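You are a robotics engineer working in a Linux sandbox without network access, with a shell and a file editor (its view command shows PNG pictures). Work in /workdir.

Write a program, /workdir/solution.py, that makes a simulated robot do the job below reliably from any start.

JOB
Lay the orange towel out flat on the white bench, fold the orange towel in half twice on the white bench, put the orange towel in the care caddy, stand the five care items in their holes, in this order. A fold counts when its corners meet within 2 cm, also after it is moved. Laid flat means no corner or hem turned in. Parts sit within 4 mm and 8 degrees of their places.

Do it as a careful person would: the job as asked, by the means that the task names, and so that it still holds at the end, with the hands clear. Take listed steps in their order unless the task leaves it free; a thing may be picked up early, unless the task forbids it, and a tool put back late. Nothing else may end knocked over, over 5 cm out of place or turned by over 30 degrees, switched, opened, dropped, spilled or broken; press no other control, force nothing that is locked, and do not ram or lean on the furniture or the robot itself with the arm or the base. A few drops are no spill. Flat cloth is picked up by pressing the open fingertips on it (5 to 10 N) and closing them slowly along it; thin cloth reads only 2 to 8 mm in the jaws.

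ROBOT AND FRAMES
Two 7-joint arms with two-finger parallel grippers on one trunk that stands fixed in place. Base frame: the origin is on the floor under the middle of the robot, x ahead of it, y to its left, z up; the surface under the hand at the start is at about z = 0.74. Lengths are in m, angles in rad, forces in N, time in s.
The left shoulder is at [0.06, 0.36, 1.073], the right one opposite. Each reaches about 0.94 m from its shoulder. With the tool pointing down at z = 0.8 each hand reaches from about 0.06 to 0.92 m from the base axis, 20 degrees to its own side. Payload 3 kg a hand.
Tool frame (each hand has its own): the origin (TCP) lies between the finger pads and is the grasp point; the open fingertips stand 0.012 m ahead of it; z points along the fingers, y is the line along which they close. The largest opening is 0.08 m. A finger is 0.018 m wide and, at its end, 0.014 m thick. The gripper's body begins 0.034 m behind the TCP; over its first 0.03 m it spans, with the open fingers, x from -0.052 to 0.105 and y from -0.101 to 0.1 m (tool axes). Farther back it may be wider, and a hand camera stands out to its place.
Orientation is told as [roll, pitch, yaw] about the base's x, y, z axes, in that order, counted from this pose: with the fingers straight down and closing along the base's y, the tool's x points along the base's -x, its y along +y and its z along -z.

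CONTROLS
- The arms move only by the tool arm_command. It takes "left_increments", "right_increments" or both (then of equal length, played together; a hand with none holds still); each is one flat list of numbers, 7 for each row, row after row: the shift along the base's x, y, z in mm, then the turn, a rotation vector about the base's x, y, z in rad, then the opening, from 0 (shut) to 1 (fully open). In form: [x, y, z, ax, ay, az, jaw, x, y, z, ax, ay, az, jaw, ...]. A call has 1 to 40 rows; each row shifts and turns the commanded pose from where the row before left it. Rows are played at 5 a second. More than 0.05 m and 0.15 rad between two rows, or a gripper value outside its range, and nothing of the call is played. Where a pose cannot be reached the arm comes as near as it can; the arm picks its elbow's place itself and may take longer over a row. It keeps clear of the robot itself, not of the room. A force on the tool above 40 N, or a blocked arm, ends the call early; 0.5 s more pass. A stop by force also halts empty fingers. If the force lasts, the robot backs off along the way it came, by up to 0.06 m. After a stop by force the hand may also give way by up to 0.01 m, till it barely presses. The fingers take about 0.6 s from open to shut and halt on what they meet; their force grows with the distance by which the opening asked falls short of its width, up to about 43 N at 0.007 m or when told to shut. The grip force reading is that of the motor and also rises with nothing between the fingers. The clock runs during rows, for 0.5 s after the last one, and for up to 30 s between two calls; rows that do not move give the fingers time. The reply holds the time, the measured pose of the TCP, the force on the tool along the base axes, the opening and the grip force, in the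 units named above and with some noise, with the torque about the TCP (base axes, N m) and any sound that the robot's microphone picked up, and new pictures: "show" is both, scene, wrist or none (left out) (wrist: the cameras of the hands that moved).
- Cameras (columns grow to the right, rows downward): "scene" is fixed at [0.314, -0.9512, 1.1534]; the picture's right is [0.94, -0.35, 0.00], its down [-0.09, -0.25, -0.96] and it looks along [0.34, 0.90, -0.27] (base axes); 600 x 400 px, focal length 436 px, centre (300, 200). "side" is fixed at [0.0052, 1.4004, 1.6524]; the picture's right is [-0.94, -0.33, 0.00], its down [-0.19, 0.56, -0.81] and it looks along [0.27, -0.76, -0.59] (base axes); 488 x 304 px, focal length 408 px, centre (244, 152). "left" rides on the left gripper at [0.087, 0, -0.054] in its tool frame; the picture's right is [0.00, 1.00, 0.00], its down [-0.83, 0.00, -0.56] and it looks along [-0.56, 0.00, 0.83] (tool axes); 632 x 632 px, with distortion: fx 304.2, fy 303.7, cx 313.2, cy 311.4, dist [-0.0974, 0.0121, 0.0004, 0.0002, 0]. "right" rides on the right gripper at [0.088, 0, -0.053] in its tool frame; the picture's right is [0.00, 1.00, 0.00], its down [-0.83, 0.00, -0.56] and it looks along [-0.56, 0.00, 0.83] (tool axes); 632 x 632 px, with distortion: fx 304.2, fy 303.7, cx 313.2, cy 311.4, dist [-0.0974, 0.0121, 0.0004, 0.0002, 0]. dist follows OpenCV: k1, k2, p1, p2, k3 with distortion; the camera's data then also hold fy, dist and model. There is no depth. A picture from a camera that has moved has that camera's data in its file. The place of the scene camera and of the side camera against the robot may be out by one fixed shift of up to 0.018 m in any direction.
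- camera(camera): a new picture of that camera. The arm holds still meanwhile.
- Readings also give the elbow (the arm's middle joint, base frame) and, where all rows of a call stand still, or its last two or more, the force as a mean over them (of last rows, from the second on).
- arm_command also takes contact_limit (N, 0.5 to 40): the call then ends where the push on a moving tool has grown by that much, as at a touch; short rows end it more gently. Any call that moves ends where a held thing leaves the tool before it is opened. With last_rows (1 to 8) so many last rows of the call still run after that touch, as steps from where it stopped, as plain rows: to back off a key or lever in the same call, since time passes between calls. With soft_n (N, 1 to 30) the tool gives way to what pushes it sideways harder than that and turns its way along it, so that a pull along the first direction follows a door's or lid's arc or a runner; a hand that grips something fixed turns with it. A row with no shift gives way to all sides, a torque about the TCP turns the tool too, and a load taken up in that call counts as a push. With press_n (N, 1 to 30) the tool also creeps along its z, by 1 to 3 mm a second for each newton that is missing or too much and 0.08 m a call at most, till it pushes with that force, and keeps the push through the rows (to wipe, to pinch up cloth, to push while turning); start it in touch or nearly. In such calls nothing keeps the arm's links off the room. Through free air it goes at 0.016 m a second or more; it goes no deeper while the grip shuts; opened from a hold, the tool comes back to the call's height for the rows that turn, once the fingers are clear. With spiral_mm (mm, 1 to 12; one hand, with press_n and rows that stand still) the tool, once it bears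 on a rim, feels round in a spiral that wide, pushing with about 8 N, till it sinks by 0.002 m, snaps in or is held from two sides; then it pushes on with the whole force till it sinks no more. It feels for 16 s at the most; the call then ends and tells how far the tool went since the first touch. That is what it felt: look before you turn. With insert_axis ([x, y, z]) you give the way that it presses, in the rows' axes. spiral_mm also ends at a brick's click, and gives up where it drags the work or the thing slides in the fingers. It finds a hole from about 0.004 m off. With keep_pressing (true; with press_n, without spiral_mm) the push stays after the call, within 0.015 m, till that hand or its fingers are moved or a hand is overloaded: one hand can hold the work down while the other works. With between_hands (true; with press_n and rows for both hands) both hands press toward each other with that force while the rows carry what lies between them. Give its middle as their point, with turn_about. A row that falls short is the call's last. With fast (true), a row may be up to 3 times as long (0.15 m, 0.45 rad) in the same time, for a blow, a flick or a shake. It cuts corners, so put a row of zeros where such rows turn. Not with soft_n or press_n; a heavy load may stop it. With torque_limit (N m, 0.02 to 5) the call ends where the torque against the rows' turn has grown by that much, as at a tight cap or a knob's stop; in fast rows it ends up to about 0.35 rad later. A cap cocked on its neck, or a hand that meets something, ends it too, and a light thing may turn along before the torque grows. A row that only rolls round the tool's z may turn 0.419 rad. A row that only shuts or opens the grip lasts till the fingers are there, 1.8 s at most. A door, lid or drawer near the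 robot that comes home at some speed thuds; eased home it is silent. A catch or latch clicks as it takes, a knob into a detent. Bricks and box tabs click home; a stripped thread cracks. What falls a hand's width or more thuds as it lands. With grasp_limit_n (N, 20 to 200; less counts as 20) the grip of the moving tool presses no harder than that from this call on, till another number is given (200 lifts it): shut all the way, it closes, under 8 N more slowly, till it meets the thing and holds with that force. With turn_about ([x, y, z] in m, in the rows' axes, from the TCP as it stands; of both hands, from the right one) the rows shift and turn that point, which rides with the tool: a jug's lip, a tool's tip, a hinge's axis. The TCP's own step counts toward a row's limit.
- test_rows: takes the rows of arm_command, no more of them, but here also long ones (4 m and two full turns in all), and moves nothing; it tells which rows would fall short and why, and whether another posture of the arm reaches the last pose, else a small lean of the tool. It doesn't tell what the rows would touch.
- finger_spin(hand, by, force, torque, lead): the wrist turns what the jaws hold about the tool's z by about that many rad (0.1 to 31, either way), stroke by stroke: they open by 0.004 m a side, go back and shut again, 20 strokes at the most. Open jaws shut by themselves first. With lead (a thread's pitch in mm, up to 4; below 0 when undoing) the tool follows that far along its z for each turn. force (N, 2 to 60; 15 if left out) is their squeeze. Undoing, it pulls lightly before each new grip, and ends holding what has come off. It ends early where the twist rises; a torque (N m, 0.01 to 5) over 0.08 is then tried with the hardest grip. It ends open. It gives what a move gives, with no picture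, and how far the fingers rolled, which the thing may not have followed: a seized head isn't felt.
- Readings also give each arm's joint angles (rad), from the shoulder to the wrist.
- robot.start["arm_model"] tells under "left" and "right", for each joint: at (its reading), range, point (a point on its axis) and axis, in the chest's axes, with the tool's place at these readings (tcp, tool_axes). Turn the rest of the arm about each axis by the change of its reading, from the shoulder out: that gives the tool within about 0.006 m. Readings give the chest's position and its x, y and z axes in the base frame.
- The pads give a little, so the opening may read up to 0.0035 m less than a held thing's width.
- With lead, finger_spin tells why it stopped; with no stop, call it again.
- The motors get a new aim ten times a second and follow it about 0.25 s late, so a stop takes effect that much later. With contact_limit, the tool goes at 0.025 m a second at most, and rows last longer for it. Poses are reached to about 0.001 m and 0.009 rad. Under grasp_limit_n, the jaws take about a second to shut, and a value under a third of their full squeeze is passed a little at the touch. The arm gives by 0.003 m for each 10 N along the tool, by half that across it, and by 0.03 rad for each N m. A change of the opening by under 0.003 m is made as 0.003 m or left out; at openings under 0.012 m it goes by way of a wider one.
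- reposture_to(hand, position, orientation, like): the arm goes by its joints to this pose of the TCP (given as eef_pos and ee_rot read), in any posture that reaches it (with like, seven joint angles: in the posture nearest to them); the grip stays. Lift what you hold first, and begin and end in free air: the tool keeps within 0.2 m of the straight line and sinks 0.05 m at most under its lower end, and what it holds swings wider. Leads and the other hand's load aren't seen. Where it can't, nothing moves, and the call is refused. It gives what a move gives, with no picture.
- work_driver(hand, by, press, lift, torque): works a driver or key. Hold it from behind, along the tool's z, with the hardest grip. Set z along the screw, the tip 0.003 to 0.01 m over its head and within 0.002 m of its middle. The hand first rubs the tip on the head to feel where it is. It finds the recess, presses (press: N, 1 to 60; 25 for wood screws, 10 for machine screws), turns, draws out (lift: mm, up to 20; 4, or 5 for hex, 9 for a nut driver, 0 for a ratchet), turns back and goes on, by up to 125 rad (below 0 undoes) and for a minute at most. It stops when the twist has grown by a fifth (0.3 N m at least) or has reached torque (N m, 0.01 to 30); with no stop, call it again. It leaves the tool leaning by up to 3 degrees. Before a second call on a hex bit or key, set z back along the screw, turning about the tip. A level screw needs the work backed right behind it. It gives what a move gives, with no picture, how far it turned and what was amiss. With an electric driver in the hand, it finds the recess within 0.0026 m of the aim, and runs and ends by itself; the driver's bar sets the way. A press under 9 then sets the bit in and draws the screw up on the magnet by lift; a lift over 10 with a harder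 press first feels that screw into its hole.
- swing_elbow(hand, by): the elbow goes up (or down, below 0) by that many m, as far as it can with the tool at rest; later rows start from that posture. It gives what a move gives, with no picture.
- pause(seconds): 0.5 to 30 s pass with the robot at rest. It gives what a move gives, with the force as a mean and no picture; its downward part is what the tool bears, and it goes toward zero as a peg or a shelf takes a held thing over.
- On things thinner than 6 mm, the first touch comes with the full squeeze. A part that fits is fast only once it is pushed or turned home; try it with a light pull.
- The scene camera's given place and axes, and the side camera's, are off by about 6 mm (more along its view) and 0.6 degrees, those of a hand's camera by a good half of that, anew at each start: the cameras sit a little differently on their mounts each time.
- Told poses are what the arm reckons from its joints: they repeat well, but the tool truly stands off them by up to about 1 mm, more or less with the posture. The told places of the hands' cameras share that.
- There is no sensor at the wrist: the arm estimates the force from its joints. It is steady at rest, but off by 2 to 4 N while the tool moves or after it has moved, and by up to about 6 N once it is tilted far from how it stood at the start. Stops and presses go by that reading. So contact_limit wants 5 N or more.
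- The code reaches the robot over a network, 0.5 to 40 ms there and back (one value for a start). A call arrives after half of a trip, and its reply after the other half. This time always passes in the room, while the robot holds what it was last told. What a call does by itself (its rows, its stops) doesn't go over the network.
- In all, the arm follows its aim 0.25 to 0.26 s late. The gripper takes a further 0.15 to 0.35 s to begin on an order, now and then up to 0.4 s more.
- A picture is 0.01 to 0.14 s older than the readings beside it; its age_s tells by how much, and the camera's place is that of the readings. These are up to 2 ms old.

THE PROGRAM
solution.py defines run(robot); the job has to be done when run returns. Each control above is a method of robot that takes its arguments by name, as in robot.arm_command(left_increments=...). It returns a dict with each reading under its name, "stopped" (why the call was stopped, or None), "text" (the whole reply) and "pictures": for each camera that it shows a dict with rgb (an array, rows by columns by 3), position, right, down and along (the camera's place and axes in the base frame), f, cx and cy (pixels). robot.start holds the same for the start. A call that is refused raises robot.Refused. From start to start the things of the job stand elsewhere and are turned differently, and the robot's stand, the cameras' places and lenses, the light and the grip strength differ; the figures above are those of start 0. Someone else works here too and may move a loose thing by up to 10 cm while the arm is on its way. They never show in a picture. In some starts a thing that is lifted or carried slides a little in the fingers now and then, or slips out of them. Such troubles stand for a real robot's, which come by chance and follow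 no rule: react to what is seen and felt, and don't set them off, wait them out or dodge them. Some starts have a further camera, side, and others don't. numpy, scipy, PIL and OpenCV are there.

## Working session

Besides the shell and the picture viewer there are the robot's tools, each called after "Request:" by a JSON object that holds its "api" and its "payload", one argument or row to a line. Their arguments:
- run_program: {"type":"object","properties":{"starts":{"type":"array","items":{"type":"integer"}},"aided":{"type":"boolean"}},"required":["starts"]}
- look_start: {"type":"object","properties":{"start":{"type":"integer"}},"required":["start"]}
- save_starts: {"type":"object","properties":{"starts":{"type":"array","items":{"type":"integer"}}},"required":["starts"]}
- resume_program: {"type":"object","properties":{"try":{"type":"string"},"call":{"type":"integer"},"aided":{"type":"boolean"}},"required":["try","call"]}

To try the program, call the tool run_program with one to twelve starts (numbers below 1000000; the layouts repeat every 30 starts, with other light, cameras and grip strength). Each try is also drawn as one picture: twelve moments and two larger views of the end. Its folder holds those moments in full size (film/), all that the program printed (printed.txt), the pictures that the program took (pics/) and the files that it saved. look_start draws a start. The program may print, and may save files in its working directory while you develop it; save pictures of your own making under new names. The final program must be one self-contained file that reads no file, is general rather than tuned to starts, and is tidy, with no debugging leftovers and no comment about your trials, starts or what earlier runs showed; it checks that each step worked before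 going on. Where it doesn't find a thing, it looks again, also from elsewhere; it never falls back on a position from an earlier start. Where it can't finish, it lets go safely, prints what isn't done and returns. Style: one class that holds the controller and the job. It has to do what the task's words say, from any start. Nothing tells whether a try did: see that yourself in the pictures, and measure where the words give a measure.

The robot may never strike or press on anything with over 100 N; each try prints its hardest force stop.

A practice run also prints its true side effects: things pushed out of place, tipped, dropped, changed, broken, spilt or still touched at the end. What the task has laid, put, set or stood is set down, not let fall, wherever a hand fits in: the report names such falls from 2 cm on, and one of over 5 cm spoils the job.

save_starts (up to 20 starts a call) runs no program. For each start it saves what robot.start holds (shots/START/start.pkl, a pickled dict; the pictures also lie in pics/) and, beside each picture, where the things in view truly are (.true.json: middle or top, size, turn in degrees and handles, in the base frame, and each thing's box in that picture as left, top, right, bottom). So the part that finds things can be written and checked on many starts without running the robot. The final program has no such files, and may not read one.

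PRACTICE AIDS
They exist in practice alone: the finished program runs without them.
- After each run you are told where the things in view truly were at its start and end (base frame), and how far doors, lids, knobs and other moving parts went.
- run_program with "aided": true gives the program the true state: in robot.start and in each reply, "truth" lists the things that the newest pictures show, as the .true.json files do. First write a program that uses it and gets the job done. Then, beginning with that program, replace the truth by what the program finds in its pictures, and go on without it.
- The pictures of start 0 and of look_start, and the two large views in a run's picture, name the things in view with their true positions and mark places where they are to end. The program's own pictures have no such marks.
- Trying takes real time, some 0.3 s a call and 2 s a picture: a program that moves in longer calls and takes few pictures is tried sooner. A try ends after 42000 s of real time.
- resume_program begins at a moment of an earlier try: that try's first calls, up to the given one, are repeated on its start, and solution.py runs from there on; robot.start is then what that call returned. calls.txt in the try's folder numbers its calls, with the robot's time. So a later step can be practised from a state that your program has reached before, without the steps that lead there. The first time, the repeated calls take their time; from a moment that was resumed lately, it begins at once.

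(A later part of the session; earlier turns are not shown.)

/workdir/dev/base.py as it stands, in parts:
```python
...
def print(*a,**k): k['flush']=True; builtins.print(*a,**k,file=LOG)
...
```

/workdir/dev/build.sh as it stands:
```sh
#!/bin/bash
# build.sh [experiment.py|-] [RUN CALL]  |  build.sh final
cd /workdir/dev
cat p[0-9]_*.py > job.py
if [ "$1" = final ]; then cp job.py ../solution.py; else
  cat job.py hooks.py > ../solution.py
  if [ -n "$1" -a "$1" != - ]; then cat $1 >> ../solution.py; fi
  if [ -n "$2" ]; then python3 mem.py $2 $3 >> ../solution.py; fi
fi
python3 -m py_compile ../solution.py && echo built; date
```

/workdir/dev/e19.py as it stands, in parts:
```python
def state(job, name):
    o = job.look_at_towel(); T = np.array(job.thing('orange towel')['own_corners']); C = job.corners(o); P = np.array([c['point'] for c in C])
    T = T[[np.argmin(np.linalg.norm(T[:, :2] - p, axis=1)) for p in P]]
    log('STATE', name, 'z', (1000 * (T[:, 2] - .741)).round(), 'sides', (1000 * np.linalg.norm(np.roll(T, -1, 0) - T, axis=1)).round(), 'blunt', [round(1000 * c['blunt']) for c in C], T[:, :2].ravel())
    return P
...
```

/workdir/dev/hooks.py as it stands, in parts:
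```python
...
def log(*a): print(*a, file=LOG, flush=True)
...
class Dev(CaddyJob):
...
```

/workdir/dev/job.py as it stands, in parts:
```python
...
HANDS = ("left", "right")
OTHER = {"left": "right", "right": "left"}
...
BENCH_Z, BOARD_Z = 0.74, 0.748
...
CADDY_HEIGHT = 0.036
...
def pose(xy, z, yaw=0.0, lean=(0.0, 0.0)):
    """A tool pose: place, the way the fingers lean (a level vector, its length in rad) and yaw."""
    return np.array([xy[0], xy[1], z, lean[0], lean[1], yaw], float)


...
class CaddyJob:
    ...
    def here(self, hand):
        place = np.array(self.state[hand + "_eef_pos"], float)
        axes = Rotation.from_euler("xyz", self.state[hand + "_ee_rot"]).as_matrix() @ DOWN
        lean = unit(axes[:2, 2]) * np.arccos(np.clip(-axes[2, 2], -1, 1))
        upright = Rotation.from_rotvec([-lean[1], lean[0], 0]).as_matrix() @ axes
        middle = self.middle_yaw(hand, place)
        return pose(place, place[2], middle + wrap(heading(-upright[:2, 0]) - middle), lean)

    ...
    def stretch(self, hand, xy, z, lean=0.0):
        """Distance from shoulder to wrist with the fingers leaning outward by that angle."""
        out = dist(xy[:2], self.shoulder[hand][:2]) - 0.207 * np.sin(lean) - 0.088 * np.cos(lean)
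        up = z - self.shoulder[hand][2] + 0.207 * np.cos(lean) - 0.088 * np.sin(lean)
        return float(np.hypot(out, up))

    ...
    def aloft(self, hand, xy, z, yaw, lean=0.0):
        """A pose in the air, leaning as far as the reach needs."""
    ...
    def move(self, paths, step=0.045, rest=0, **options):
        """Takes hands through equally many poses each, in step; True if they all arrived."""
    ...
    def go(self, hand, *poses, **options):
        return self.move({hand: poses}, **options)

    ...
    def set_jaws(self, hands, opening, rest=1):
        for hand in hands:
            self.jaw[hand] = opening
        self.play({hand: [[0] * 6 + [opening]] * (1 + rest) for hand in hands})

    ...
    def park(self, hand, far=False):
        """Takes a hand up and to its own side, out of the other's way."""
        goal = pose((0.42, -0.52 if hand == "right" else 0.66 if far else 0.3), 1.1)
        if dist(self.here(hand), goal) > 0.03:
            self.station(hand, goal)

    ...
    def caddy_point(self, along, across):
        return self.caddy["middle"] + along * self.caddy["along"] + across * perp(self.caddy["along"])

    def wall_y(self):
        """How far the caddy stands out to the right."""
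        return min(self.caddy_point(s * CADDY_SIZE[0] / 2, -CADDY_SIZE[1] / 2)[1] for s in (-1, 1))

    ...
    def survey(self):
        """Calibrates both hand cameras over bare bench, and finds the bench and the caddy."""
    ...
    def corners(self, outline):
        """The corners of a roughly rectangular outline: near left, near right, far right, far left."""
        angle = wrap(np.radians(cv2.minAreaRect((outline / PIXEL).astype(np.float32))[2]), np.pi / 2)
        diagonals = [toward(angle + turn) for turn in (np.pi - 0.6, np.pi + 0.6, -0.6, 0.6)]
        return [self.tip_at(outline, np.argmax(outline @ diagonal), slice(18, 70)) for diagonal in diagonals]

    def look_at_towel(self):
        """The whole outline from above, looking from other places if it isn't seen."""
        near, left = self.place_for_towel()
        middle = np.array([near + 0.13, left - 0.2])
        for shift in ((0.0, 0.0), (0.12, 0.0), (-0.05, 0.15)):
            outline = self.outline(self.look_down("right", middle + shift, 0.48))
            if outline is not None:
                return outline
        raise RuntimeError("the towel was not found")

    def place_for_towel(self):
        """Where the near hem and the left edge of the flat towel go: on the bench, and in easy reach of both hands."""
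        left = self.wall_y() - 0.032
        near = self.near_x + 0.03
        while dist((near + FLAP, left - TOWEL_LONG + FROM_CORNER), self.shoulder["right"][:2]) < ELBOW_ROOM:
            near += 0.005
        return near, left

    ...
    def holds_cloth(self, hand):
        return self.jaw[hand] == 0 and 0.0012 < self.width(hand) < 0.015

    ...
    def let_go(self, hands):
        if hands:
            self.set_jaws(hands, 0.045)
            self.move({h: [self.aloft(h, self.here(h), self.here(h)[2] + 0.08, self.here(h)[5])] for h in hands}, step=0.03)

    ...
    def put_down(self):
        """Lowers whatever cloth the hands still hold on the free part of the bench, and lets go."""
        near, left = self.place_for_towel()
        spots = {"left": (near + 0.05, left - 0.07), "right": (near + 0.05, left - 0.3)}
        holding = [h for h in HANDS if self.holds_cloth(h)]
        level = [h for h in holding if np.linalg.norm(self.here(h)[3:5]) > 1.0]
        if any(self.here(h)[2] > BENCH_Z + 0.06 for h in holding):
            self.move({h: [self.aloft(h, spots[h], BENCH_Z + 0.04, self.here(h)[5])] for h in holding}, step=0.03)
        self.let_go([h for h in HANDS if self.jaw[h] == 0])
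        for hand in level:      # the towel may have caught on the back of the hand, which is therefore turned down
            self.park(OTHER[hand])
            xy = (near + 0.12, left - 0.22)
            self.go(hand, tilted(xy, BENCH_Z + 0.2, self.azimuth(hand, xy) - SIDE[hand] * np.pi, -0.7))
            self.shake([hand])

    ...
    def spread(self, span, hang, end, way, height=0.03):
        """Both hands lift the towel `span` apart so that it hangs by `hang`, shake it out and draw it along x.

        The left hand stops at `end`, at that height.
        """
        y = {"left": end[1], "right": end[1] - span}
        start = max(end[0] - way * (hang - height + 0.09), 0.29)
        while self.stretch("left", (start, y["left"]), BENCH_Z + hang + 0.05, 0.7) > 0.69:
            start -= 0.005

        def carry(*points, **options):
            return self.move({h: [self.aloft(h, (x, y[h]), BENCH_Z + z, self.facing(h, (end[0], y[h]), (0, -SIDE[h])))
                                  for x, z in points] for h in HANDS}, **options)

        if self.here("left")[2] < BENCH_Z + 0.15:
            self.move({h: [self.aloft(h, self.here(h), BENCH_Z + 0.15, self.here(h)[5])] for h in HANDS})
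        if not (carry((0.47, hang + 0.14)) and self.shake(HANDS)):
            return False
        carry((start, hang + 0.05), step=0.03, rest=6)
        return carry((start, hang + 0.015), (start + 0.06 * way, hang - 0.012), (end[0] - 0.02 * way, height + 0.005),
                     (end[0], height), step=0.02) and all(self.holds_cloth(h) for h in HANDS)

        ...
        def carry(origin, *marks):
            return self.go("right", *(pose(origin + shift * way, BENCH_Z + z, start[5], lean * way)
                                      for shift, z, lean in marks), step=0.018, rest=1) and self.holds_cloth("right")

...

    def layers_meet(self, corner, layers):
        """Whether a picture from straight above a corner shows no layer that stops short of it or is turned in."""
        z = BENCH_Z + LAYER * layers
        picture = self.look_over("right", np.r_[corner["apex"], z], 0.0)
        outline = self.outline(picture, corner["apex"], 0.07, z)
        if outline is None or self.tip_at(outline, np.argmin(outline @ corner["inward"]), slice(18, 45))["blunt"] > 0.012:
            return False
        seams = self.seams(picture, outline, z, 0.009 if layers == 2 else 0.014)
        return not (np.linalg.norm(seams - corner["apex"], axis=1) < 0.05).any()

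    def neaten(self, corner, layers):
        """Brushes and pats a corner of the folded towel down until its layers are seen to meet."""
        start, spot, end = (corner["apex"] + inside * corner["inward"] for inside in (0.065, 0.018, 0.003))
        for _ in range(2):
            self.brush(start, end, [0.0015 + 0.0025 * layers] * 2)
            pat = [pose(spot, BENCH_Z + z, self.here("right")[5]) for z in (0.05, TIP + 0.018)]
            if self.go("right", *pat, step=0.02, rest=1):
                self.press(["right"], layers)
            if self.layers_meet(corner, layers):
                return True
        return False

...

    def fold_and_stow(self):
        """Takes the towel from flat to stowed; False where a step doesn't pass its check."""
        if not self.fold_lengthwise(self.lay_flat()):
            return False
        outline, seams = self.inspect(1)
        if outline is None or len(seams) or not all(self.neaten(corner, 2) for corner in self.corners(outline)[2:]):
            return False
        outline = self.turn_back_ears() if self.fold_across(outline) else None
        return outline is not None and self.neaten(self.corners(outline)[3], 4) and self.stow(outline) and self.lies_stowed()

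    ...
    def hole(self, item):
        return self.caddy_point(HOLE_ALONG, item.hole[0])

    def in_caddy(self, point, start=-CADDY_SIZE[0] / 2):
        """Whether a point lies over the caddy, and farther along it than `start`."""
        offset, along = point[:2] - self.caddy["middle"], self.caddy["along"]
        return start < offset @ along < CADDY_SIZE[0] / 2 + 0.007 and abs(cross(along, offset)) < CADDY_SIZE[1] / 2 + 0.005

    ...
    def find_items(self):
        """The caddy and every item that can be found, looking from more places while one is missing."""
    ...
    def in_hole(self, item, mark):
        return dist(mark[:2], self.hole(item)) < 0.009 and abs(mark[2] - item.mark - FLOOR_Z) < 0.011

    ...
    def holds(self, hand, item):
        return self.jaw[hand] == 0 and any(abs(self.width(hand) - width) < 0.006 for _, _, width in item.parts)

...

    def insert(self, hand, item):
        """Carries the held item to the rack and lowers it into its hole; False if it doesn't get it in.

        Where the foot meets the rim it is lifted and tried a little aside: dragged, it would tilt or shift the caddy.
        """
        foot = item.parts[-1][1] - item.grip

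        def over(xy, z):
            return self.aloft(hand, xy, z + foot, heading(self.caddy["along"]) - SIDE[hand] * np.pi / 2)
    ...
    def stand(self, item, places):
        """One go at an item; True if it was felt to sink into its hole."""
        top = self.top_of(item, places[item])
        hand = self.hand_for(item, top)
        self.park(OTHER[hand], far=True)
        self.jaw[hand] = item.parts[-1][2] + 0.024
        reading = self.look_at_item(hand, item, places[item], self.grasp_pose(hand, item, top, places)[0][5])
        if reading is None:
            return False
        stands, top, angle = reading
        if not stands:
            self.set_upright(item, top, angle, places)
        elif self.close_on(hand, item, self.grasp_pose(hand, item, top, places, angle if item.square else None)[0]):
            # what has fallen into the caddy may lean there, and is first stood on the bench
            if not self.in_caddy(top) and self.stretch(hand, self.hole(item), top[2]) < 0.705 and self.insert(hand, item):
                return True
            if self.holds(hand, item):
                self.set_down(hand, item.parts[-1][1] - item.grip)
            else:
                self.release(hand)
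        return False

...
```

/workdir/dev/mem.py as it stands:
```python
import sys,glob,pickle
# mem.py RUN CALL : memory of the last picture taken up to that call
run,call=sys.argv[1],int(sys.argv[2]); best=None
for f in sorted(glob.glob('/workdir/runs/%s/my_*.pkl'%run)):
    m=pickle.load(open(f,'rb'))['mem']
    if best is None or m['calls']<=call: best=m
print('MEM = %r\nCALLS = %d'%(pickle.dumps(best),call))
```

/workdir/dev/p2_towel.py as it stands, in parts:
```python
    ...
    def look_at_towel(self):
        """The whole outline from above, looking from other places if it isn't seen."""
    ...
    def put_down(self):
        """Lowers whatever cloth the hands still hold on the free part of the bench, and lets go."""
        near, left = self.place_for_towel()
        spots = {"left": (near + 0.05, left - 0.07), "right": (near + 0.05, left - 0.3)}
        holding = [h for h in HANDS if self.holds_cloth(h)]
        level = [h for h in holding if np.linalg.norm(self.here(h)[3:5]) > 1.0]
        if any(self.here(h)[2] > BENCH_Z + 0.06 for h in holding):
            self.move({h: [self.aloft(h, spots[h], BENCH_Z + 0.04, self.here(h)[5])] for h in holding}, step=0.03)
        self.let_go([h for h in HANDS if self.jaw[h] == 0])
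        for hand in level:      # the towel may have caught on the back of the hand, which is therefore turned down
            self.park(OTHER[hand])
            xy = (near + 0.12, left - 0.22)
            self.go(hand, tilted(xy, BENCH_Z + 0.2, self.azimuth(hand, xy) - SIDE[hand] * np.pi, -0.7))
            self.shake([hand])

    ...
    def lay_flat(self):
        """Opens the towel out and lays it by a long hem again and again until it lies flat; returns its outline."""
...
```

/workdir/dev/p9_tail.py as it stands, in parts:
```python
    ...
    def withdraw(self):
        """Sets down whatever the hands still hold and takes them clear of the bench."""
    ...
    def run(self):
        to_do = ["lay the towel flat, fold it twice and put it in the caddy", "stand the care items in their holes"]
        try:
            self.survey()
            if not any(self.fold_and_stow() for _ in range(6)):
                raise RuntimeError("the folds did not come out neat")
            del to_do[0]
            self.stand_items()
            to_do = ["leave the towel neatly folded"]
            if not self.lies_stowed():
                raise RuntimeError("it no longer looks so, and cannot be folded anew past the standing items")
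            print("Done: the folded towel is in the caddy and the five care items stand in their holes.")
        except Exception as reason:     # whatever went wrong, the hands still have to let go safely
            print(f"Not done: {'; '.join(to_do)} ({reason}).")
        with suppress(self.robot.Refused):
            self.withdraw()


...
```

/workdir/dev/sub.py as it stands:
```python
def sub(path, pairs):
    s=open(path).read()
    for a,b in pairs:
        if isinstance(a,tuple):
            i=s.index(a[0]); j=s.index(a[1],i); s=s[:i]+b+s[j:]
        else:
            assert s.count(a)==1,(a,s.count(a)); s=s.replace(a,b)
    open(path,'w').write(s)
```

```bash
cd /workdir/dev; cp job.py final_v2.txt; python3 - <<'E'
from sub import sub
sub('p2_towel.py',[
(('''        near, left = self.place_for_towel()
        spots = {"left": (near + 0.05''','''        self.let_go([h for h in HANDS if self.jaw[h] == 0])'''),
'''        near, left = self.place_for_towel()
        spots = {"left": (near + 0.05, left - 0.07), "right": (near + 0.05, left - 0.3)}
        holding = [h for h in HANDS if self.holds_cloth(h)]
        level = [h for h in holding if np.linalg.norm(self.here(h)[3:5]) > 1.0]
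        if any(self.here(h)[2] > BENCH_Z + 0.06 for h in holding):
            if len(holding) == 1:       # from one hand it may hang down beside the bench, and is first lifted over it
                hand, at = holding[0], self.here(holding[0])
                spots[hand] = (near + 0.12, left - 0.17)
                self.go(hand, self.aloft(hand, at, BENCH_Z + 0.52, at[5]) if at[2] < BENCH_Z + 0.52 else at)
                self.park(OTHER[hand], far=True)
                self.go(hand, self.aloft(hand, spots[hand], BENCH_Z + 0.48, at[5]), step=0.025, rest=8)
            self.move({h: [self.aloft(h, spots[h], BENCH_Z + 0.04, self.here(h)[5])] for h in holding}, step=0.03)
'''),
('''        return carry((start, hang + 0.015), (start + 0.06 * way, hang - 0.012), (end[0] - 0.02 * way, height + 0.005),
''','''        if not all(self.holds_cloth(h) for h in HANDS):
            return False
        return carry((start, hang + 0.015), (start + 0.06 * way, hang - 0.012), (end[0] - 0.02 * way, height + 0.005),
'''),
])
sub('p3_fold.py',[
('def layers_meet(self, corner, layers):','def layers_meet(self, corner, layers, margin=0.014):'),
('shows no layer that stops short of it or is turned in."""','shows no layer that stops `margin` short of it or is turned in."""'),
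('0.009 if layers == 2 else 0.014)','margin)'),
('def neaten(self, corner, layers):','def neaten(self, corner, layers, margin=0.014):'),
('if self.layers_meet(corner, layers):','if self.layers_meet(corner, layers, margin):'),
('def fold_and_stow(self):','def fold_and_stow(self, margin):'),
('''"""Takes the towel from flat to stowed; False where a step doesn't pass its check."""''','''"""Takes the towel from flat to stowed, its first fold true to `margin`; False where a step fails its check."""'''),
('''        if outline is None or len(seams) or not all(self.neaten(corner, 2) for corner in self.corners(outline)[2:]):''','''        if outline is None or len(seams) or not all(self.neaten(one, 2, margin) for one in self.corners(outline)[2:]):'''),
])
sub('p9_tail.py',[('any(self.fold_and_stow() for _ in range(6))','any(self.fold_and_stow(margin) for margin in np.linspace(0.009, 0.014, 8))')])
sub('p5_items.py',[
('''    def insert(self, hand, item):''','''    def leave_edge(self, hand, item, places):
        """From near the bench's edge, an item is first taken in low over the caddy's rim; True if it is still held."""
        at, z = self.here(hand), BENCH_Z + CADDY_HEIGHT + 0.014 + item.parts[-1][1] - item.grip
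        way = np.linspace(at[:2], self.caddy_point(-0.08, 0.02), 20)
        if at[0] < self.near_x + 0.1 and all(cdist(way, [mark[:2]]).min() > 0.046
                                             for other, mark in places.items() if other is not item):
            self.go(hand, pose(at, z, at[5]), self.aloft(hand, way[-1], z, at[5]), step=0.03)
        return self.holds(hand, item)

    def insert(self, hand, item):'''),
('''            if not self.in_caddy(top) and self.stretch(hand, self.hole(item), top[2]) < 0.705 and self.insert(hand, item):
''','''            if (not self.in_caddy(top) and self.stretch(hand, self.hole(item), top[2]) < 0.705
                    and self.leave_edge(hand, item, places) and self.insert(hand, item)):
'''),
])
E
cat hooks.py | head -80; cat e38.py; cat e41.py; cat watch.txt
```

```text
# ======== development wrapper ========
import pickle, time, sys, traceback
np.set_printoptions(precision=3, suppress=True, linewidth=200)
LOG = open('log.txt', 'w')
def log(*a): print(*a, file=LOG, flush=True)
def short(v):
    if isinstance(v, Item): return v.name.split()[0]
        if 'rgb' in v: return '<pic>'
        if 'fault' in v: return 'tip%s a%.0f f%.1f l%.3f/%.3f' % (v['point'], v['angle'], v['fault'], *v['lengths'])
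        return '{' + ', '.join('%s: %s' % (short(k), short(x)) for k, x in v.items()) + '}'
    if isinstance(v, np.ndarray): return str(v) if v.size < 13 else '<%s>' % (v.shape,)
    if isinstance(v, (list, tuple)): return '(' + ', '.join(short(x) for x in v) + ')'
    if isinstance(v, float): return '%.4f' % v
    return str(v)
class Dev(CaddyJob):
    n = 0; calls = 0; truth = None; t0 = time.time()
    def __init__(self, robot):
        if 'arm_model' not in robot.start:
            robot.start['arm_model'] = {h: {'point': [[0.06, 0.36 * SIDE[h], 0]] * 2} for h in HANDS}
        CaddyJob.__init__(self, robot)
        if 'MEM' in globals() and robot.start['time_s'] > 1:
            self.__dict__.update({k: v for k, v in pickle.loads(MEM).items() if k not in ('jaw', 'n', 'calls')})
            self.calls = CALLS
            self.jaw = {h: 0.0 if self.width(h) < 0.012 else min(self.width(h), OPEN) for h in HANDS}
    def view(self, cam, name):
        p = self.call('camera', camera=cam)['pictures'][cam]; self.n += 1
        cv2.imwrite('my_%03d_%s_%s.png' % (self.n, cam, name), p['rgb'][:, :, ::-1]); t = self.thing('orange towel')
        log('   VIEW', self.n, '#%d' % self.calls, cam, name, t and (t['own_corners'], t['lies_open']))
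    def call(self, control, **a):
        r = CaddyJob.call(self, control, **a); self.calls += 1; s = self.state
        if r.get('truth'): self.truth = r['truth']
        if control != 'camera':
            hs = [h for h in HANDS if h + '_increments' in a or a.get('hand') == h] or HANDS
            opt = {k: v for k, v in a.items() if 'increments' not in k}
            log('      #%d t=%.1f' % (self.calls, s['time_s']), *['%s%s F%s w%.4f g%.0f' % (h[0], self.here(h), s[h + '_force'], self.width(h), s[h + '_gripper_force']) for h in hs], opt or '', 'Q', *[np.round(s[h + '_joint angles'], 2) for h in hs])
            ex = [l for l in r['text'].split('\n') if l.strip() and not l.startswith(('time_s', 'left_', 'right_', 'chest ', 'left joints allow', 'right joints allow', 'stops so far'))]
            if ex: log('      TEXT', ex)
        return r
    def find_items(self):
        places = CaddyJob.find_items(self); T = {x['name']: x for x in (self.truth or []) if 'centre' in x}
        log('ERRS', *['%s%s' % (i.name[:4], (1000 * (p - [*T[i.name]['centre'][:2], T[i.name]['foot_top_z'][0] + i.mark])).round(0).astype(int) if i.name in T else p) for i, p in places.items()], 'CADDY', 'care caddy' in T and (1000 * (self.caddy['middle'] - T['care caddy']['centre'][:2])).round(1))
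        return places
    def thing(self, name):
        l = [x for x in (self.truth or []) if x['name'] == name]
        return l[-1] if l else None
    def snap(self, hand):
        p = CaddyJob.snap(self, hand); self.n += 1; f = sys._getframe(1)
        while f.f_code.co_name in ('look_down', 'w', 'look_at_towel', 'limited', '<listcomp>', '<genexpr>', 'look_over'): f = f.f_back
        q = dict(p); q['rgb'] = cv2.imencode('.png', p['rgb'])[1]
        pickle.dump(dict(pic=q, truth=self.truth, hand=hand, poses={h: self.here(h) for h in HANDS}, widths={h: self.width(h) for h in HANDS},
                         mem={k: v for k, v in self.__dict__.items() if k not in ('robot', 'state', 'truth')}), open('my_%03d_%s_%s.pkl' % (self.n, hand[0], f.f_code.co_name), 'wb'))
        t = self.thing('orange towel')
        log('   PIC', self.n, '#%d' % self.calls, hand, f.f_code.co_name, t and (t['own_corners'], t['lies_open']))
        return p
def traced(name):
    fn = getattr(CaddyJob, name)
    def w(self, *a, **k):
        quiet = name in QUIET
        if not quiet: log('>', name, *[short(x) for x in a if not (isinstance(x, dict) and len(x) > 2 and isinstance(next(iter(x)), Item))], short(k) if k else '')
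        r = fn(self, *a, **k)
        log('<', name, short(r), *(['w=%.4f' % self.width(a[0])] if name == 'pinch' else []), *([] if quiet else ['t=%.0f #%d real=%.0f' % (self.state['time_s'], self.calls, time.time() - self.t0)]))
        return r
    setattr(Dev, name, w)
QUIET = 'near_hem end_now hem_middle hem_line lies_on_top fit_edges next_corner best_hem lies_flat calibrate find_bench find_caddy'.split()
for _n in QUIET + 'stand insert turn_back_ears layers_meet uncurl brush draw_out set_upright set_down close_on take_lowest lowest_point open_out spread take take_fold smooth fold_lengthwise fold_across stow straighten inspect lift_packet slide_to_edge take_end take_middle take_diagonal lay_flat'.split() + globals().get('MORE', []):
    if hasattr(CaddyJob, _n): traced(_n)
def run(robot):
    job = Dev(robot)
    try:
        globals().get('experiment', Dev.run)(job)
    except Exception:
        log(traceback.format_exc()); print(traceback.format_exc().strip().split('\n')[-1])
    log('END', short({k: v for k, v in job.__dict__.items() if k in ('mount', 'near_x', 'right_y', 'caddy')}))
def tstate(job, name, cam='right'):
    if cam: job.call('camera', camera=cam)
    t = job.thing('orange towel')
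    if not t: return
def watch(job):
    lf, fo = Dev.lay_flat, Dev.inspect
    def lay_flat(self):
        self.rounds = getattr(self, 'rounds', 0) + 1
        if self.rounds > ROUNDS: raise RuntimeError('dev cap')
        o = lf(self); tstate(self, 'flat', None); print('flat at %.0f' % self.state['time_s']); return o
    def inspect(self, folds):
        o, seams = fo(self, folds); tstate(self, 'fold%d' % folds, None); e = -1
        if self.thing('orange towel') and getattr(self, 'T0', None):
            T = np.array(self.thing('orange towel')['own_corners'])[self.T0]
            e = max(dist(T[a], T[b]) for a, b in (((0, 3), (1, 2)) if folds == 1 else combinations(range(4), 2)))
        v = 'bad' if o is None else 's%d' % len(seams)
        log('CHECK', folds, 'worst %.0f' % (1000 * e), v); print('f%d:%.0f' % (folds, 1000 * e), v, end='; ')
        return o, seams
    Dev.lay_flat, Dev.inspect = lay_flat, inspect
def drop_some(job, rng, count):
    ins = Dev.insert; drops = [ITEMS[k] for k in rng.permutation(5)[:count]]
    def insert(self, hand, item):
        if item not in drops: return ins(self, hand, item)
        drops.remove(item); foot = item.parts[-1][1] - item.grip
        if not self.go(hand, np.r_[self.here(hand)[:2], 0.85 + foot, self.here(hand)[3:]]): return False
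        goal = self.aloft(hand, self.caddy_point(0.065, -SIDE[hand] * 0.075), 0.85 + foot, heading(self.caddy["along"]) - SIDE[hand] * np.pi / 2)
        at = self.here(hand); part = rng.uniform(0, 0.9); n = int(dist(at[:3], goal[:3]) / 0.04) + 2; d = (goal - at) / n
        self.play({hand: [[*(1000 * d[:3]), 0, 0, float(np.clip(d[5], -.14, .14)), 0 if k < int(part * n) - 1 else 0.05] for k in range(n)] + [[0] * 6 + [0.05]] * 8}); self.jaw[hand] = 0.05
        log('DROP', item.name, part); print('drop', item.name[:5], '%.1f' % part, end='; ')
        return False
    Dev.insert = insert
ROUNDS = 4
def experiment(job):
    watch(job)
    job.run()
    tstate(job, 'end', 'left')
def watch(job):
    lf, fo = Dev.lay_flat, Dev.inspect
    def lay_flat(self):
        self.rounds = getattr(self, 'rounds', 0) + 1
        if self.rounds > ROUNDS: raise RuntimeError('dev cap')
        o = lf(self); tstate(self, 'flat', None); print('flat at %.0f' % self.state['time_s']); return o
    def inspect(self, folds):
        o, seams = fo(self, folds); tstate(self, 'fold%d' % folds, None); e = -1
        if self.thing('orange towel') and getattr(self, 'T0', None):
            T = np.array(self.thing('orange towel')['own_corners'])[self.T0]
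            e = max(dist(T[a], T[b]) for a, b in (((0, 3), (1, 2)) if folds == 1 else combinations(range(4), 2)))
        v = 'bad' if o is None else 's%d' % len(seams)
        log('CHECK', folds, 'worst %.0f' % (1000 * e), v); print('f%d:%.0f' % (folds, 1000 * e), v, end='; ')
        return o, seams
    Dev.lay_flat, Dev.inspect = lay_flat, inspect
def drop_some(job, rng, count):
    ins = Dev.insert; drops = [ITEMS[k] for k in rng.permutation(5)[:count]]
    def insert(self, hand, item):
        if item not in drops: return ins(self, hand, item)
        drops.remove(item); foot = item.parts[-1][1] - item.grip
        if not self.go(hand, np.r_[self.here(hand)[:2], 0.85 + foot, self.here(hand)[3:]]): return False
        goal = self.aloft(hand, self.caddy_point(0.065, -SIDE[hand] * 0.075), 0.85 + foot, heading(self.caddy["along"]) - SIDE[hand] * np.pi / 2)
        at = self.here(hand); part = rng.uniform(0, 0.9); n = int(dist(at[:3], goal[:3]) / 0.04) + 2; d = (goal - at) / n
        self.play({hand: [[*(1000 * d[:3]), 0, 0, float(np.clip(d[5], -.14, .14)), 0 if k < int(part * n) - 1 else 0.05] for k in range(n)] + [[0] * 6 + [0.05]] * 8}); self.jaw[hand] = 0.05
        log('DROP', item.name, part); print('drop', item.name[:5], '%.1f' % part, end='; ')
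        return False
    Dev.insert = insert
ROUNDS = 2
def experiment(job):
    watch(job)
    if abs(job.state['time_s']) < 1 and not any('mini' in t['name'] and t.get('centre', [0, 0, 1])[2] < 0.77 for t in job.robot.start['truth']):
        Dev.stand_items = lambda self: None
    job.run()
    tstate(job, 'end', 'left')
def watch(job):
    lf, fo = Dev.lay_flat, Dev.inspect
    def lay_flat(self):
        self.rounds = getattr(self, 'rounds', 0) + 1
        if self.rounds > ROUNDS: raise RuntimeError('dev cap')
        o = lf(self); tstate(self, 'flat', None); print('flat at %.0f' % self.state['time_s']); return o
    def inspect(self, folds):
        o, seams = fo(self, folds); tstate(self, 'fold%d' % folds, None); e = -1
        if self.thing('orange towel') and getattr(self, 'T0', None):
            T = np.array(self.thing('orange towel')['own_corners'])[self.T0]
            e = max(dist(T[a], T[b]) for a, b in (((0, 3), (1, 2)) if folds == 1 else combinations(range(4), 2)))
        v = 'bad' if o is None else 's%d' % len(seams)
        log('CHECK', folds, 'worst %.0f' % (1000 * e), v); print('f%d:%.0f' % (folds, 1000 * e), v, end='; ')
        return o, seams
    Dev.lay_flat, Dev.inspect = lay_flat, inspect
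def drop_some(job, rng, count):
    ins = Dev.insert; drops = [ITEMS[k] for k in rng.permutation(5)[:count]]
    def insert(self, hand, item):
        if item not in drops: return ins(self, hand, item)
        drops.remove(item); foot = item.parts[-1][1] - item.grip
        if not self.go(hand, np.r_[self.here(hand)[:2], 0.85 + foot, self.here(hand)[3:]]): return False
        goal = self.aloft(hand, self.caddy_point(0.065, -SIDE[hand] * 0.075), 0.85 + foot, heading(self.caddy["along"]) - SIDE[hand] * np.pi / 2)
        at = self.here(hand); part = rng.uniform(0, 0.9); n = int(dist(at[:3], goal[:3]) / 0.04) + 2; d = (goal - at) / n
        self.play({hand: [[*(1000 * d[:3]), 0, 0, float(np.clip(d[5], -.14, .14)), 0 if k < int(part * n) - 1 else 0.05] for k in range(n)] + [[0] * 6 + [0.05]] * 8}); self.jaw[hand] = 0.05
        log('DROP', item.name, part); print('drop', item.name[:5], '%.1f' % part, end='; ')
        return False
    Dev.insert = insert
```

```bash
cd /workdir/dev; python3 - <<'E'
from sub import sub
sub('p2_towel.py',[('''            self.park(OTHER[hand])
            xy = (near''','''            self.park(OTHER[hand], far=True)
            xy = (near'''),
('''                self.go(hand, self.aloft(hand, at, BENCH_Z + 0.52, at[5]) if at[2] < BENCH_Z + 0.52 else at)
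''','''                if at[2] < BENCH_Z + 0.5:
                    self.go(hand, self.aloft(hand, at, BENCH_Z + 0.52, at[5]))
''')])
E
cat > e50.py <<'E'
def experiment(job):
    rng = np.random.default_rng(int(abs(job.state['left_eef_pos'][0] * 1e4 + job.state['right_eef_pos'][1] * 1e4)))
    job.survey()
    sh = Dev.shake; st = {'n': 0, 'armed': None}
    mv = Dev.move
    def shake(self, hands):
        ok = sh(self, hands)
        if ok and len(hands) == 2 and sys._getframe(1).f_locals.get('hang', 0) > 0.25: st['armed'] = HANDS[rng.integers(2)]; st['way'] = sys._getframe(1).f_locals['way']
        return ok
    def move(self, paths, *a, **k):
        r = mv(self, paths, *a, **k)
        if st['armed']:
            h = st['armed']; st['armed'] = None; st['n'] += 1
            self.set_jaws([h], 0.03, rest=3); self.set_jaws([h], 0.0); print('lost', h, st['way'], end='; '); log('LOST', h); st['see'] = True
        return r
    pd = Dev.put_down
    def put_down(self):
        pd(self)
        if st.pop('see', None):
            self.park('left'); o = self.look_at_towel(); print('x %.3f y %.3f wall %.3f' % (o[:, 0].min() - self.near_x, o[:, 1].min() - self.right_y, self.wall_y() - o[:, 1].max()))
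            if st['n'] >= 2: raise StopIteration
    Dev.shake, Dev.move, Dev.put_down = shake, move, put_down
    try: job.lay_flat()
    except StopIteration: pass
    for k in range(2):
        places = job.find_items()
        item = min((i for i in places if not job.in_hole(i, places[i])), key=lambda i: places[i][0])
        if places[item][0] < job.near_x + 0.1: print(item.name[:5], job.stand(item, places))
    job.withdraw()
E
./build.sh e50.py
```

```text
built
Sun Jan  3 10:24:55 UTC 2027
```

Request:
{"api": "run_program", "payload": {
  "starts": [708,710,690,704,691,713],
  "aided": true
}}

```text
start 708: the program ran to its end; ended at 436 s after 226 calls; force stops 0; side effects: none; picture: runs/081_start708/film.png
truly, at the start (base frame, m): orange towel middle [0.589, -0.186, 0.759], its own corners [[0.625, -0.29, 0.741], [0.578, -0.236, 0.741], [0.672, -0.149, 0.755], [0.528, -0.164, 0.741]], 23% lying open; white bench top [0.69, 0.179, 0.74], turned 90.0 degrees; care caddy top [0.465, 0.154, 0.744], turned 90.0 degrees; green solution bottle middle [0.542, 0.349, 0.794], turned -90.0 degrees; mini whitener bottle middle [0.356, 0.349, 0.788], turned -90.0 degrees; round dauber brush middle [0.602, 0.349, 0.79], turned -90.0 degrees; suede eraser middle [0.478, 0.349, 0.779], turned -90.0 degrees; cedar block middle [0.416, 0.349, 0.775], turned -90.0 degrees; stock board middle [0.48, 0.349, 0.744], turned -90.0 degrees; care caddy middle [0.495, 0.154, 0.758], turned -90.0 degrees; folded grey shorts middle [0.486, 0.579, 0.764], turned -89.0 degrees; folded black shorts middle [0.478, 0.576, 0.748], turned -91.0 degrees
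truly, at the end (base frame, m): orange towel middle [0.552, -0.133, 0.759], its own corners [[0.566, -0.176, 0.741], [0.537, -0.167, 0.766], [0.599, -0.185, 0.741], [0.542, -0.115, 0.741]], 20% lying open; white bench top [0.69, 0.179, 0.74], turned 90.0 degrees; care caddy top [0.465, 0.154, 0.744], turned 90.0 degrees; green solution bottle middle [0.542, 0.349, 0.794], turned -90.0 degrees; mini whitener bottle middle [0.621, 0.193, 0.784], turned -114.0 degrees; round dauber brush middle [0.602, 0.349, 0.79], turned -90.0 degrees; suede eraser middle [0.478, 0.349, 0.779], turned -90.0 degrees; cedar block middle [0.416, 0.349, 0.775], turned -90.0 degrees; folded grey shorts middle [0.486, 0.579, 0.764], turned -89.0 degrees; folded black shorts middle [0.478, 0.576, 0.748], turned -91.0 degrees
lost right 1; x 0.148 y 0.133 wall 0.155
lost left 1; x 0.146 y 0.195 wall 0.086
mini  True

start 710: the program ran to its end; ended at 429 s after 206 calls; force stops 0; side effects: none; picture: runs/081_start710/film.png
truly, at the start (base frame, m): orange towel middle [0.641, -0.362, 0.764], its own corners [[0.681, -0.466, 0.746], [0.619, -0.394, 0.741], [0.705, -0.286, 0.763], [0.61, -0.406, 0.741]], 19% lying open; white bench top [0.74, 0.029, 0.74], turned 90.0 degrees; care caddy top [0.515, 0.004, 0.744], turned 90.0 degrees; green solution bottle middle [0.592, 0.199, 0.794], turned -90.0 degrees; mini whitener bottle middle [0.406, 0.199, 0.788], turned -90.0 degrees; round dauber brush middle [0.652, 0.199, 0.79], turned -90.0 degrees; suede eraser middle [0.528, 0.199, 0.779], turned -90.0 degrees; cedar block middle [0.466, 0.199, 0.775], turned -90.0 degrees; stock board middle [0.53, 0.199, 0.744], turned -90.0 degrees; care caddy middle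 [0.545, 0.004, 0.758], turned -90.0 degrees; folded grey shorts middle [0.536, 0.429, 0.764], turned -89.0 degrees; folded black shorts middle [0.528, 0.426, 0.748], turned -91.0 degrees
truly, at the end (base frame, m): orange towel middle [0.516, -0.333, 0.761], its own corners [[0.532, -0.221, 0.749], [0.519, -0.294, 0.741], [0.598, -0.379, 0.741], [0.52, -0.328, 0.786]], 18% lying open; white bench top [0.74, 0.029, 0.74], turned 90.0 degrees; care caddy top [0.515, 0.004, 0.744], turned 90.0 degrees; green solution bottle middle [0.592, 0.199, 0.794], turned -90.0 degrees; mini whitener bottle middle [0.669, 0.043, 0.784], turned -112.0 degrees; round dauber brush middle [0.652, 0.199, 0.79], turned -90.0 degrees; suede eraser middle [0.528, 0.199, 0.779], turned -90.0 degrees; cedar block middle [0.466, 0.199, 0.775], turned -90.0 degrees; folded grey shorts middle [0.536, 0.429, 0.764], turned -89.0 degrees; folded black shorts middle [0.528, 0.426, 0.748], turned -91.0 degrees
lost left 1; x 0.133 y 0.173 wall 0.094
lost left 1; x 0.060 y 0.158 wall 0.103
mini  True

start 690: the program ran to its end; ended at 513 s after 238 calls; force stops 0; side effects: none; picture: runs/081_start690/film.png
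truly, at the start (base frame, m): orange towel middle [0.44, -0.198, 0.761], its own corners [[0.451, -0.31, 0.747], [0.416, -0.243, 0.741], [0.533, -0.151, 0.754], [0.415, -0.204, 0.741]], 19% lying open; white bench top [0.64, 0.179, 0.74], turned 90.0 degrees; care caddy top [0.415, 0.154, 0.744], turned 90.0 degrees; green solution bottle middle [0.492, 0.349, 0.794], turned -90.0 degrees; mini whitener bottle middle [0.306, 0.349, 0.788], turned -90.0 degrees; round dauber brush middle [0.552, 0.349, 0.79], turned -90.0 degrees; suede eraser middle [0.428, 0.349, 0.779], turned -90.0 degrees; cedar block middle [0.366, 0.349, 0.775], turned -90.0 degrees; care caddy middle [0.445, 0.154, 0.758], turned -90.0 degrees; stock board middle [0.43, 0.349, 0.744], turned -90.0 degrees; folded grey shorts middle [0.436, 0.579, 0.764], turned -89.0 degrees; folded black shorts middle [0.428, 0.576, 0.748], turned -91.0 degrees
truly, at the end (base frame, m): orange towel middle [0.543, -0.207, 0.757], its own corners [[0.553, -0.149, 0.741], [0.574, -0.163, 0.741], [0.473, -0.212, 0.741], [0.587, -0.242, 0.743]], 16% lying open; white bench top [0.64, 0.179, 0.74], turned 90.0 degrees; care caddy top [0.415, 0.154, 0.744], turned 90.0 degrees; green solution bottle middle [0.492, 0.349, 0.794], turned -90.0 degrees; mini whitener bottle middle [0.569, 0.193, 0.784], turned -134.0 degrees; round dauber brush middle [0.552, 0.349, 0.79], turned -90.0 degrees; suede eraser middle [0.428, 0.349, 0.779], turned -90.0 degrees; cedar block middle [0.366, 0.349, 0.775], turned -90.0 degrees; folded grey shorts middle [0.436, 0.579, 0.764], turned -89.0 degrees; folded black shorts middle [0.428, 0.576, 0.748], turned -91.0 degrees
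lost right 1; x 0.246 y 0.123 wall 0.136
lost right 1; x 0.215 y 0.128 wall 0.169
mini  True

start 704: the program ran to its end; ended at 472 s after 229 calls; force stops 0; side effects: none; picture: runs/081_start704/film.png
truly, at the start (base frame, m): orange towel middle [0.579, -0.236, 0.764], its own corners [[0.638, -0.328, 0.756], [0.583, -0.293, 0.741], [0.638, -0.18, 0.741], [0.552, -0.272, 0.768]], 17% lying open; white bench top [0.69, 0.129, 0.74], turned 90.0 degrees; care caddy top [0.465, 0.104, 0.744], turned 90.0 degrees; green solution bottle middle [0.542, 0.299, 0.794], turned -90.0 degrees; mini whitener bottle middle [0.356, 0.299, 0.788], turned -90.0 degrees; round dauber brush middle [0.602, 0.299, 0.79], turned -90.0 degrees; suede eraser middle [0.432, 0.308, 0.779], turned -179.0 degrees; cedar block middle [0.332, 0.256, 0.775], turned -2.0 degrees; stock board middle [0.48, 0.299, 0.744], turned -90.0 degrees; care caddy middle [0.495, 0.104, 0.758], turned -90.0 degrees; folded grey shorts middle [0.486, 0.529, 0.764], turned -89.0 degrees; folded black shorts middle [0.478, 0.526, 0.748], turned -91.0 degrees
truly, at the end (base frame, m): orange towel middle [0.545, -0.202, 0.757], its own corners [[0.54, -0.118, 0.741], [0.572, -0.179, 0.752], [0.571, -0.291, 0.741], [0.534, -0.281, 0.763]], 19% lying open; white bench top [0.69, 0.129, 0.74], turned 90.0 degrees; care caddy top [0.465, 0.104, 0.744], turned 90.0 degrees; green solution bottle middle [0.542, 0.299, 0.794], turned -90.0 degrees; mini whitener bottle middle [0.356, 0.299, 0.788], turned -92.0 degrees; round dauber brush middle [0.602, 0.299, 0.79], turned -90.0 degrees; suede eraser middle [0.432, 0.308, 0.779], turned -179.0 degrees; cedar block middle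 [0.621, 0.014, 0.771], turned 0.0 degrees; folded grey shorts middle [0.486, 0.529, 0.764], turned -89.0 degrees; folded black shorts middle [0.478, 0.526, 0.748], turned -91.0 degrees
lost left 1; x 0.184 y 0.163 wall 0.112
lost left 1; x 0.175 y 0.170 wall 0.107
cedar True
mini  False

start 691: the program ran to its end; ended at 410 s after 200 calls; force stops 0; side effects: none; picture: runs/081_start691/film.png
truly, at the start (base frame, m): orange towel middle [0.44, -0.277, 0.762], its own corners [[0.516, -0.359, 0.751], [0.44, -0.328, 0.741], [0.47, -0.169, 0.741], [0.424, -0.34, 0.745]], 16% lying open; white bench top [0.64, 0.079, 0.74], turned 90.0 degrees; care caddy top [0.415, 0.054, 0.744], turned 90.0 degrees; green solution bottle middle [0.492, 0.249, 0.794], turned -90.0 degrees; mini whitener bottle middle [0.306, 0.249, 0.788], turned -90.0 degrees; round dauber brush middle [0.552, 0.249, 0.79], turned -90.0 degrees; suede eraser middle [0.428, 0.249, 0.779], turned -90.0 degrees; cedar block middle [0.366, 0.249, 0.775], turned -90.0 degrees; stock board middle [0.43, 0.249, 0.744], turned -90.0 degrees; care caddy middle [0.445, 0.054, 0.758], turned -90.0 degrees; folded grey shorts middle [0.436, 0.479, 0.764], turned -89.0 degrees; folded black shorts middle [0.428, 0.476, 0.748], turned -91.0 degrees
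truly, at the end (base frame, m): orange towel middle [0.526, -0.299, 0.758], its own corners [[0.545, -0.24, 0.741], [0.543, -0.258, 0.744], [0.54, -0.246, 0.765], [0.57, -0.341, 0.741]], 18% lying open; white bench top [0.64, 0.079, 0.74], turned 90.0 degrees; care caddy top [0.415, 0.054, 0.744], turned 90.0 degrees; green solution bottle middle [0.492, 0.249, 0.794], turned -90.0 degrees; mini whitener bottle middle [0.57, 0.092, 0.784], turned -135.0 degrees; round dauber brush middle [0.552, 0.249, 0.79], turned -90.0 degrees; suede eraser middle [0.428, 0.249, 0.779], turned -90.0 degrees; cedar block middle [0.366, 0.249, 0.775], turned -90.0 degrees; folded grey shorts middle [0.436, 0.479, 0.764], turned -89.0 degrees; folded black shorts middle [0.428, 0.476, 0.748], turned -91.0 degrees
lost left 1; x 0.183 y 0.197 wall 0.074
lost right 1; x 0.208 y 0.122 wall 0.147
mini  True

start 713: the program ran to its end; ended at 483 s after 231 calls; force stops 0; side effects: none; picture: runs/081_start713/film.png
truly, at the start (base frame, m): orange towel middle [0.526, -0.205, 0.76], its own corners [[0.529, -0.319, 0.755], [0.493, -0.255, 0.741], [0.629, -0.158, 0.741], [0.497, -0.185, 0.742]], 20% lying open; white bench top [0.69, 0.129, 0.74], turned 90.0 degrees; care caddy top [0.465, 0.104, 0.744], turned 90.0 degrees; green solution bottle middle [0.542, 0.299, 0.794], turned -90.0 degrees; mini whitener bottle middle [0.34, 0.31, 0.788], turned 91.0 degrees; round dauber brush middle [0.602, 0.299, 0.79], turned -90.0 degrees; suede eraser middle [0.478, 0.299, 0.779], turned -90.0 degrees; cedar block middle [0.395, 0.302, 0.775], turned -62.0 degrees; stock board middle [0.48, 0.299, 0.744], turned -90.0 degrees; care caddy middle [0.495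, 0.104, 0.758], turned -90.0 degrees; folded grey shorts middle [0.486, 0.529, 0.764], turned -89.0 degrees; folded black shorts middle [0.478, 0.526, 0.748], turned -91.0 degrees
truly, at the end (base frame, m): orange towel middle [0.528, -0.201, 0.758], its own corners [[0.534, -0.237, 0.776], [0.523, -0.252, 0.745], [0.517, -0.265, 0.741], [0.597, -0.135, 0.741]], 18% lying open; white bench top [0.69, 0.129, 0.74], turned 90.0 degrees; care caddy top [0.465, 0.104, 0.744], turned 90.0 degrees; green solution bottle middle [0.542, 0.299, 0.794], turned -90.0 degrees; mini whitener bottle middle [0.62, 0.144, 0.784], turned 46.0 degrees; round dauber brush middle [0.602, 0.299, 0.79], turned -90.0 degrees; suede eraser middle [0.478, 0.299, 0.779], turned -90.0 degrees; cedar block middle [0.621, 0.015, 0.771], turned -90.0 degrees; folded grey shorts middle [0.486, 0.529, 0.764], turned -89.0 degrees; folded black shorts middle [0.478, 0.526, 0.748], turned -91.0 degrees
lost left 1; x 0.178 y 0.184 wall 0.062
lost left 1; x 0.145 y 0.180 wall 0.115
mini  True
cedar True
```

```bash
cd /workdir/runs/081_start704; awk '/^> stand mini/{f=1} f' log.txt | cut -c1-210 | head -40; grep -h TEXT ../081_*/log.txt | cut -c1-110 | sed 's/[0-9.]\+/N/g' | sort | uniq -c | sort -rn | head
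```

```text
> stand mini 
      #221 t=459.1 l[ 0.391  0.22   0.905  0.002  0.001 -1.173] F[0.3, 0.6, 2.1] w0.0414 g0  Q [ 0.23 -0.25  0.18  2.85  0.09  0.54 -0.83]
   PIC 39 #222 left look_at_item ([[0.54, -0.118, 0.741], [0.572, -0.179, 0.752], [0.571, -0.291, 0.741], [0.534, -0.281, 0.763]], 0.19)
< fit_edges ([0.355 0.299], 0.0000, 0.8362)
> close_on left mini [ 0.355  0.299  0.824  0.     0.    -1.178] 
      #223 t=460.8 l[ 0.355  0.299  0.854 -0.006 -0.003 -1.183] F[0.0, 0.2, 2.0] w0.0414 g0  Q [ 0.16 -0.21  0.06  3.03  0.05  0.33 -1.02]
      #224 t=462.9 l[ 0.355  0.299  0.825  0.002 -0.    -1.175] F[0.7, 0.4, 2.4] w0.0414 g0 {'contact_limit': 7} Q [ 0.14 -0.06  0.07  3.02  0.03  0.18 -0.99]
      #225 t=464.9 l[ 0.355  0.299  0.824  0.    -0.001 -1.175] F[0.5, -0.5, -0.7] w0.0176 g43  Q [ 0.14 -0.06  0.07  3.02  0.03  0.18 -0.99]
      #226 t=466.0 l[ 0.356  0.299  0.859  0.003 -0.002 -1.175] F[0.3, 0.2, 0.9] w0.0000 g33  Q [ 0.08 -0.24  0.16  3.03  0.12  0.34 -1.05]
      TEXT ['stopped in row 3 (left hand): the held thing left the tool; the commanded pose is now the measured one']
      #227 t=467.5 l[ 0.356  0.299  0.859  0.003 -0.002 -1.175] F[0.1, 0.2, 0.0] w0.0140 g0  Q [ 0.08 -0.24  0.16  3.03  0.12  0.34 -1.05]
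      #228 t=469.2 l[ 0.355  0.299  0.959  0.002 -0.    -1.175] F[-0.7, 0.6, 0.7] w0.0140 g0  Q [ 0.04 -0.63  0.2   2.97  0.16  0.8  -1.09]
< close_on False t=469 #228 real=1706
< stand False t=469 #228 real=1706
      #229 t=471.5 l[0.42  0.661 1.101 0.002 0.    0.   ] F[1.0, -0.3, 1.3] w0.0799 g0  Q [-0.58 -0.26 -0.1   2.28 -0.03  1.12 -0.67]
END {mount: {left: [-0.001 -0.     0.004], right: [-0.003  0.002  0.   ]}, near_x: 0.2880, right_y: -0.4570, caddy: {middle: [0.498 0.107], along: [1.    0.003]}}
     17       TEXT ["stopped in row N (right hand): the force on the tool changed by as much as was asked; the command
      6       TEXT ['stopped in row N (right hand): the held thing left the tool; the commanded pose is now the measur
      5       TEXT ["stopped in row N (right hand): the force on the tool changed by as much as was asked; the comman
      2       TEXT ["stopped in row N (left hand): the force on the tool changed by as much as was asked; the command
      1       TEXT ['stopped in row N (left hand): the held thing left the tool; the commanded pose is now the measure
      1       TEXT ['right hand out of reach, approached as far as the arm can: row N (row N: the arm would meet the o
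```

```bash
cd /workdir/dev; ./build.sh final; python3 -m pyflakes ../solution.py 2>/dev/null; awk 'length>130' ../solution.py | wc -l; grep -c "Dev\|log(" ../solution.py; grep -n "Dev\|[^.]log(" ../solution.py | cut -c1-120
```

```text
built
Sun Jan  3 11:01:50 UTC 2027
0
7
39:# mark: height of the telltale patch; low, high: that patch's log(red / green), log(blue / green) and log(brightness)
1200:        """The pixels, clear of the fingers, whose log(red / green), log(blue / green) and log(brightness) lie in a
```

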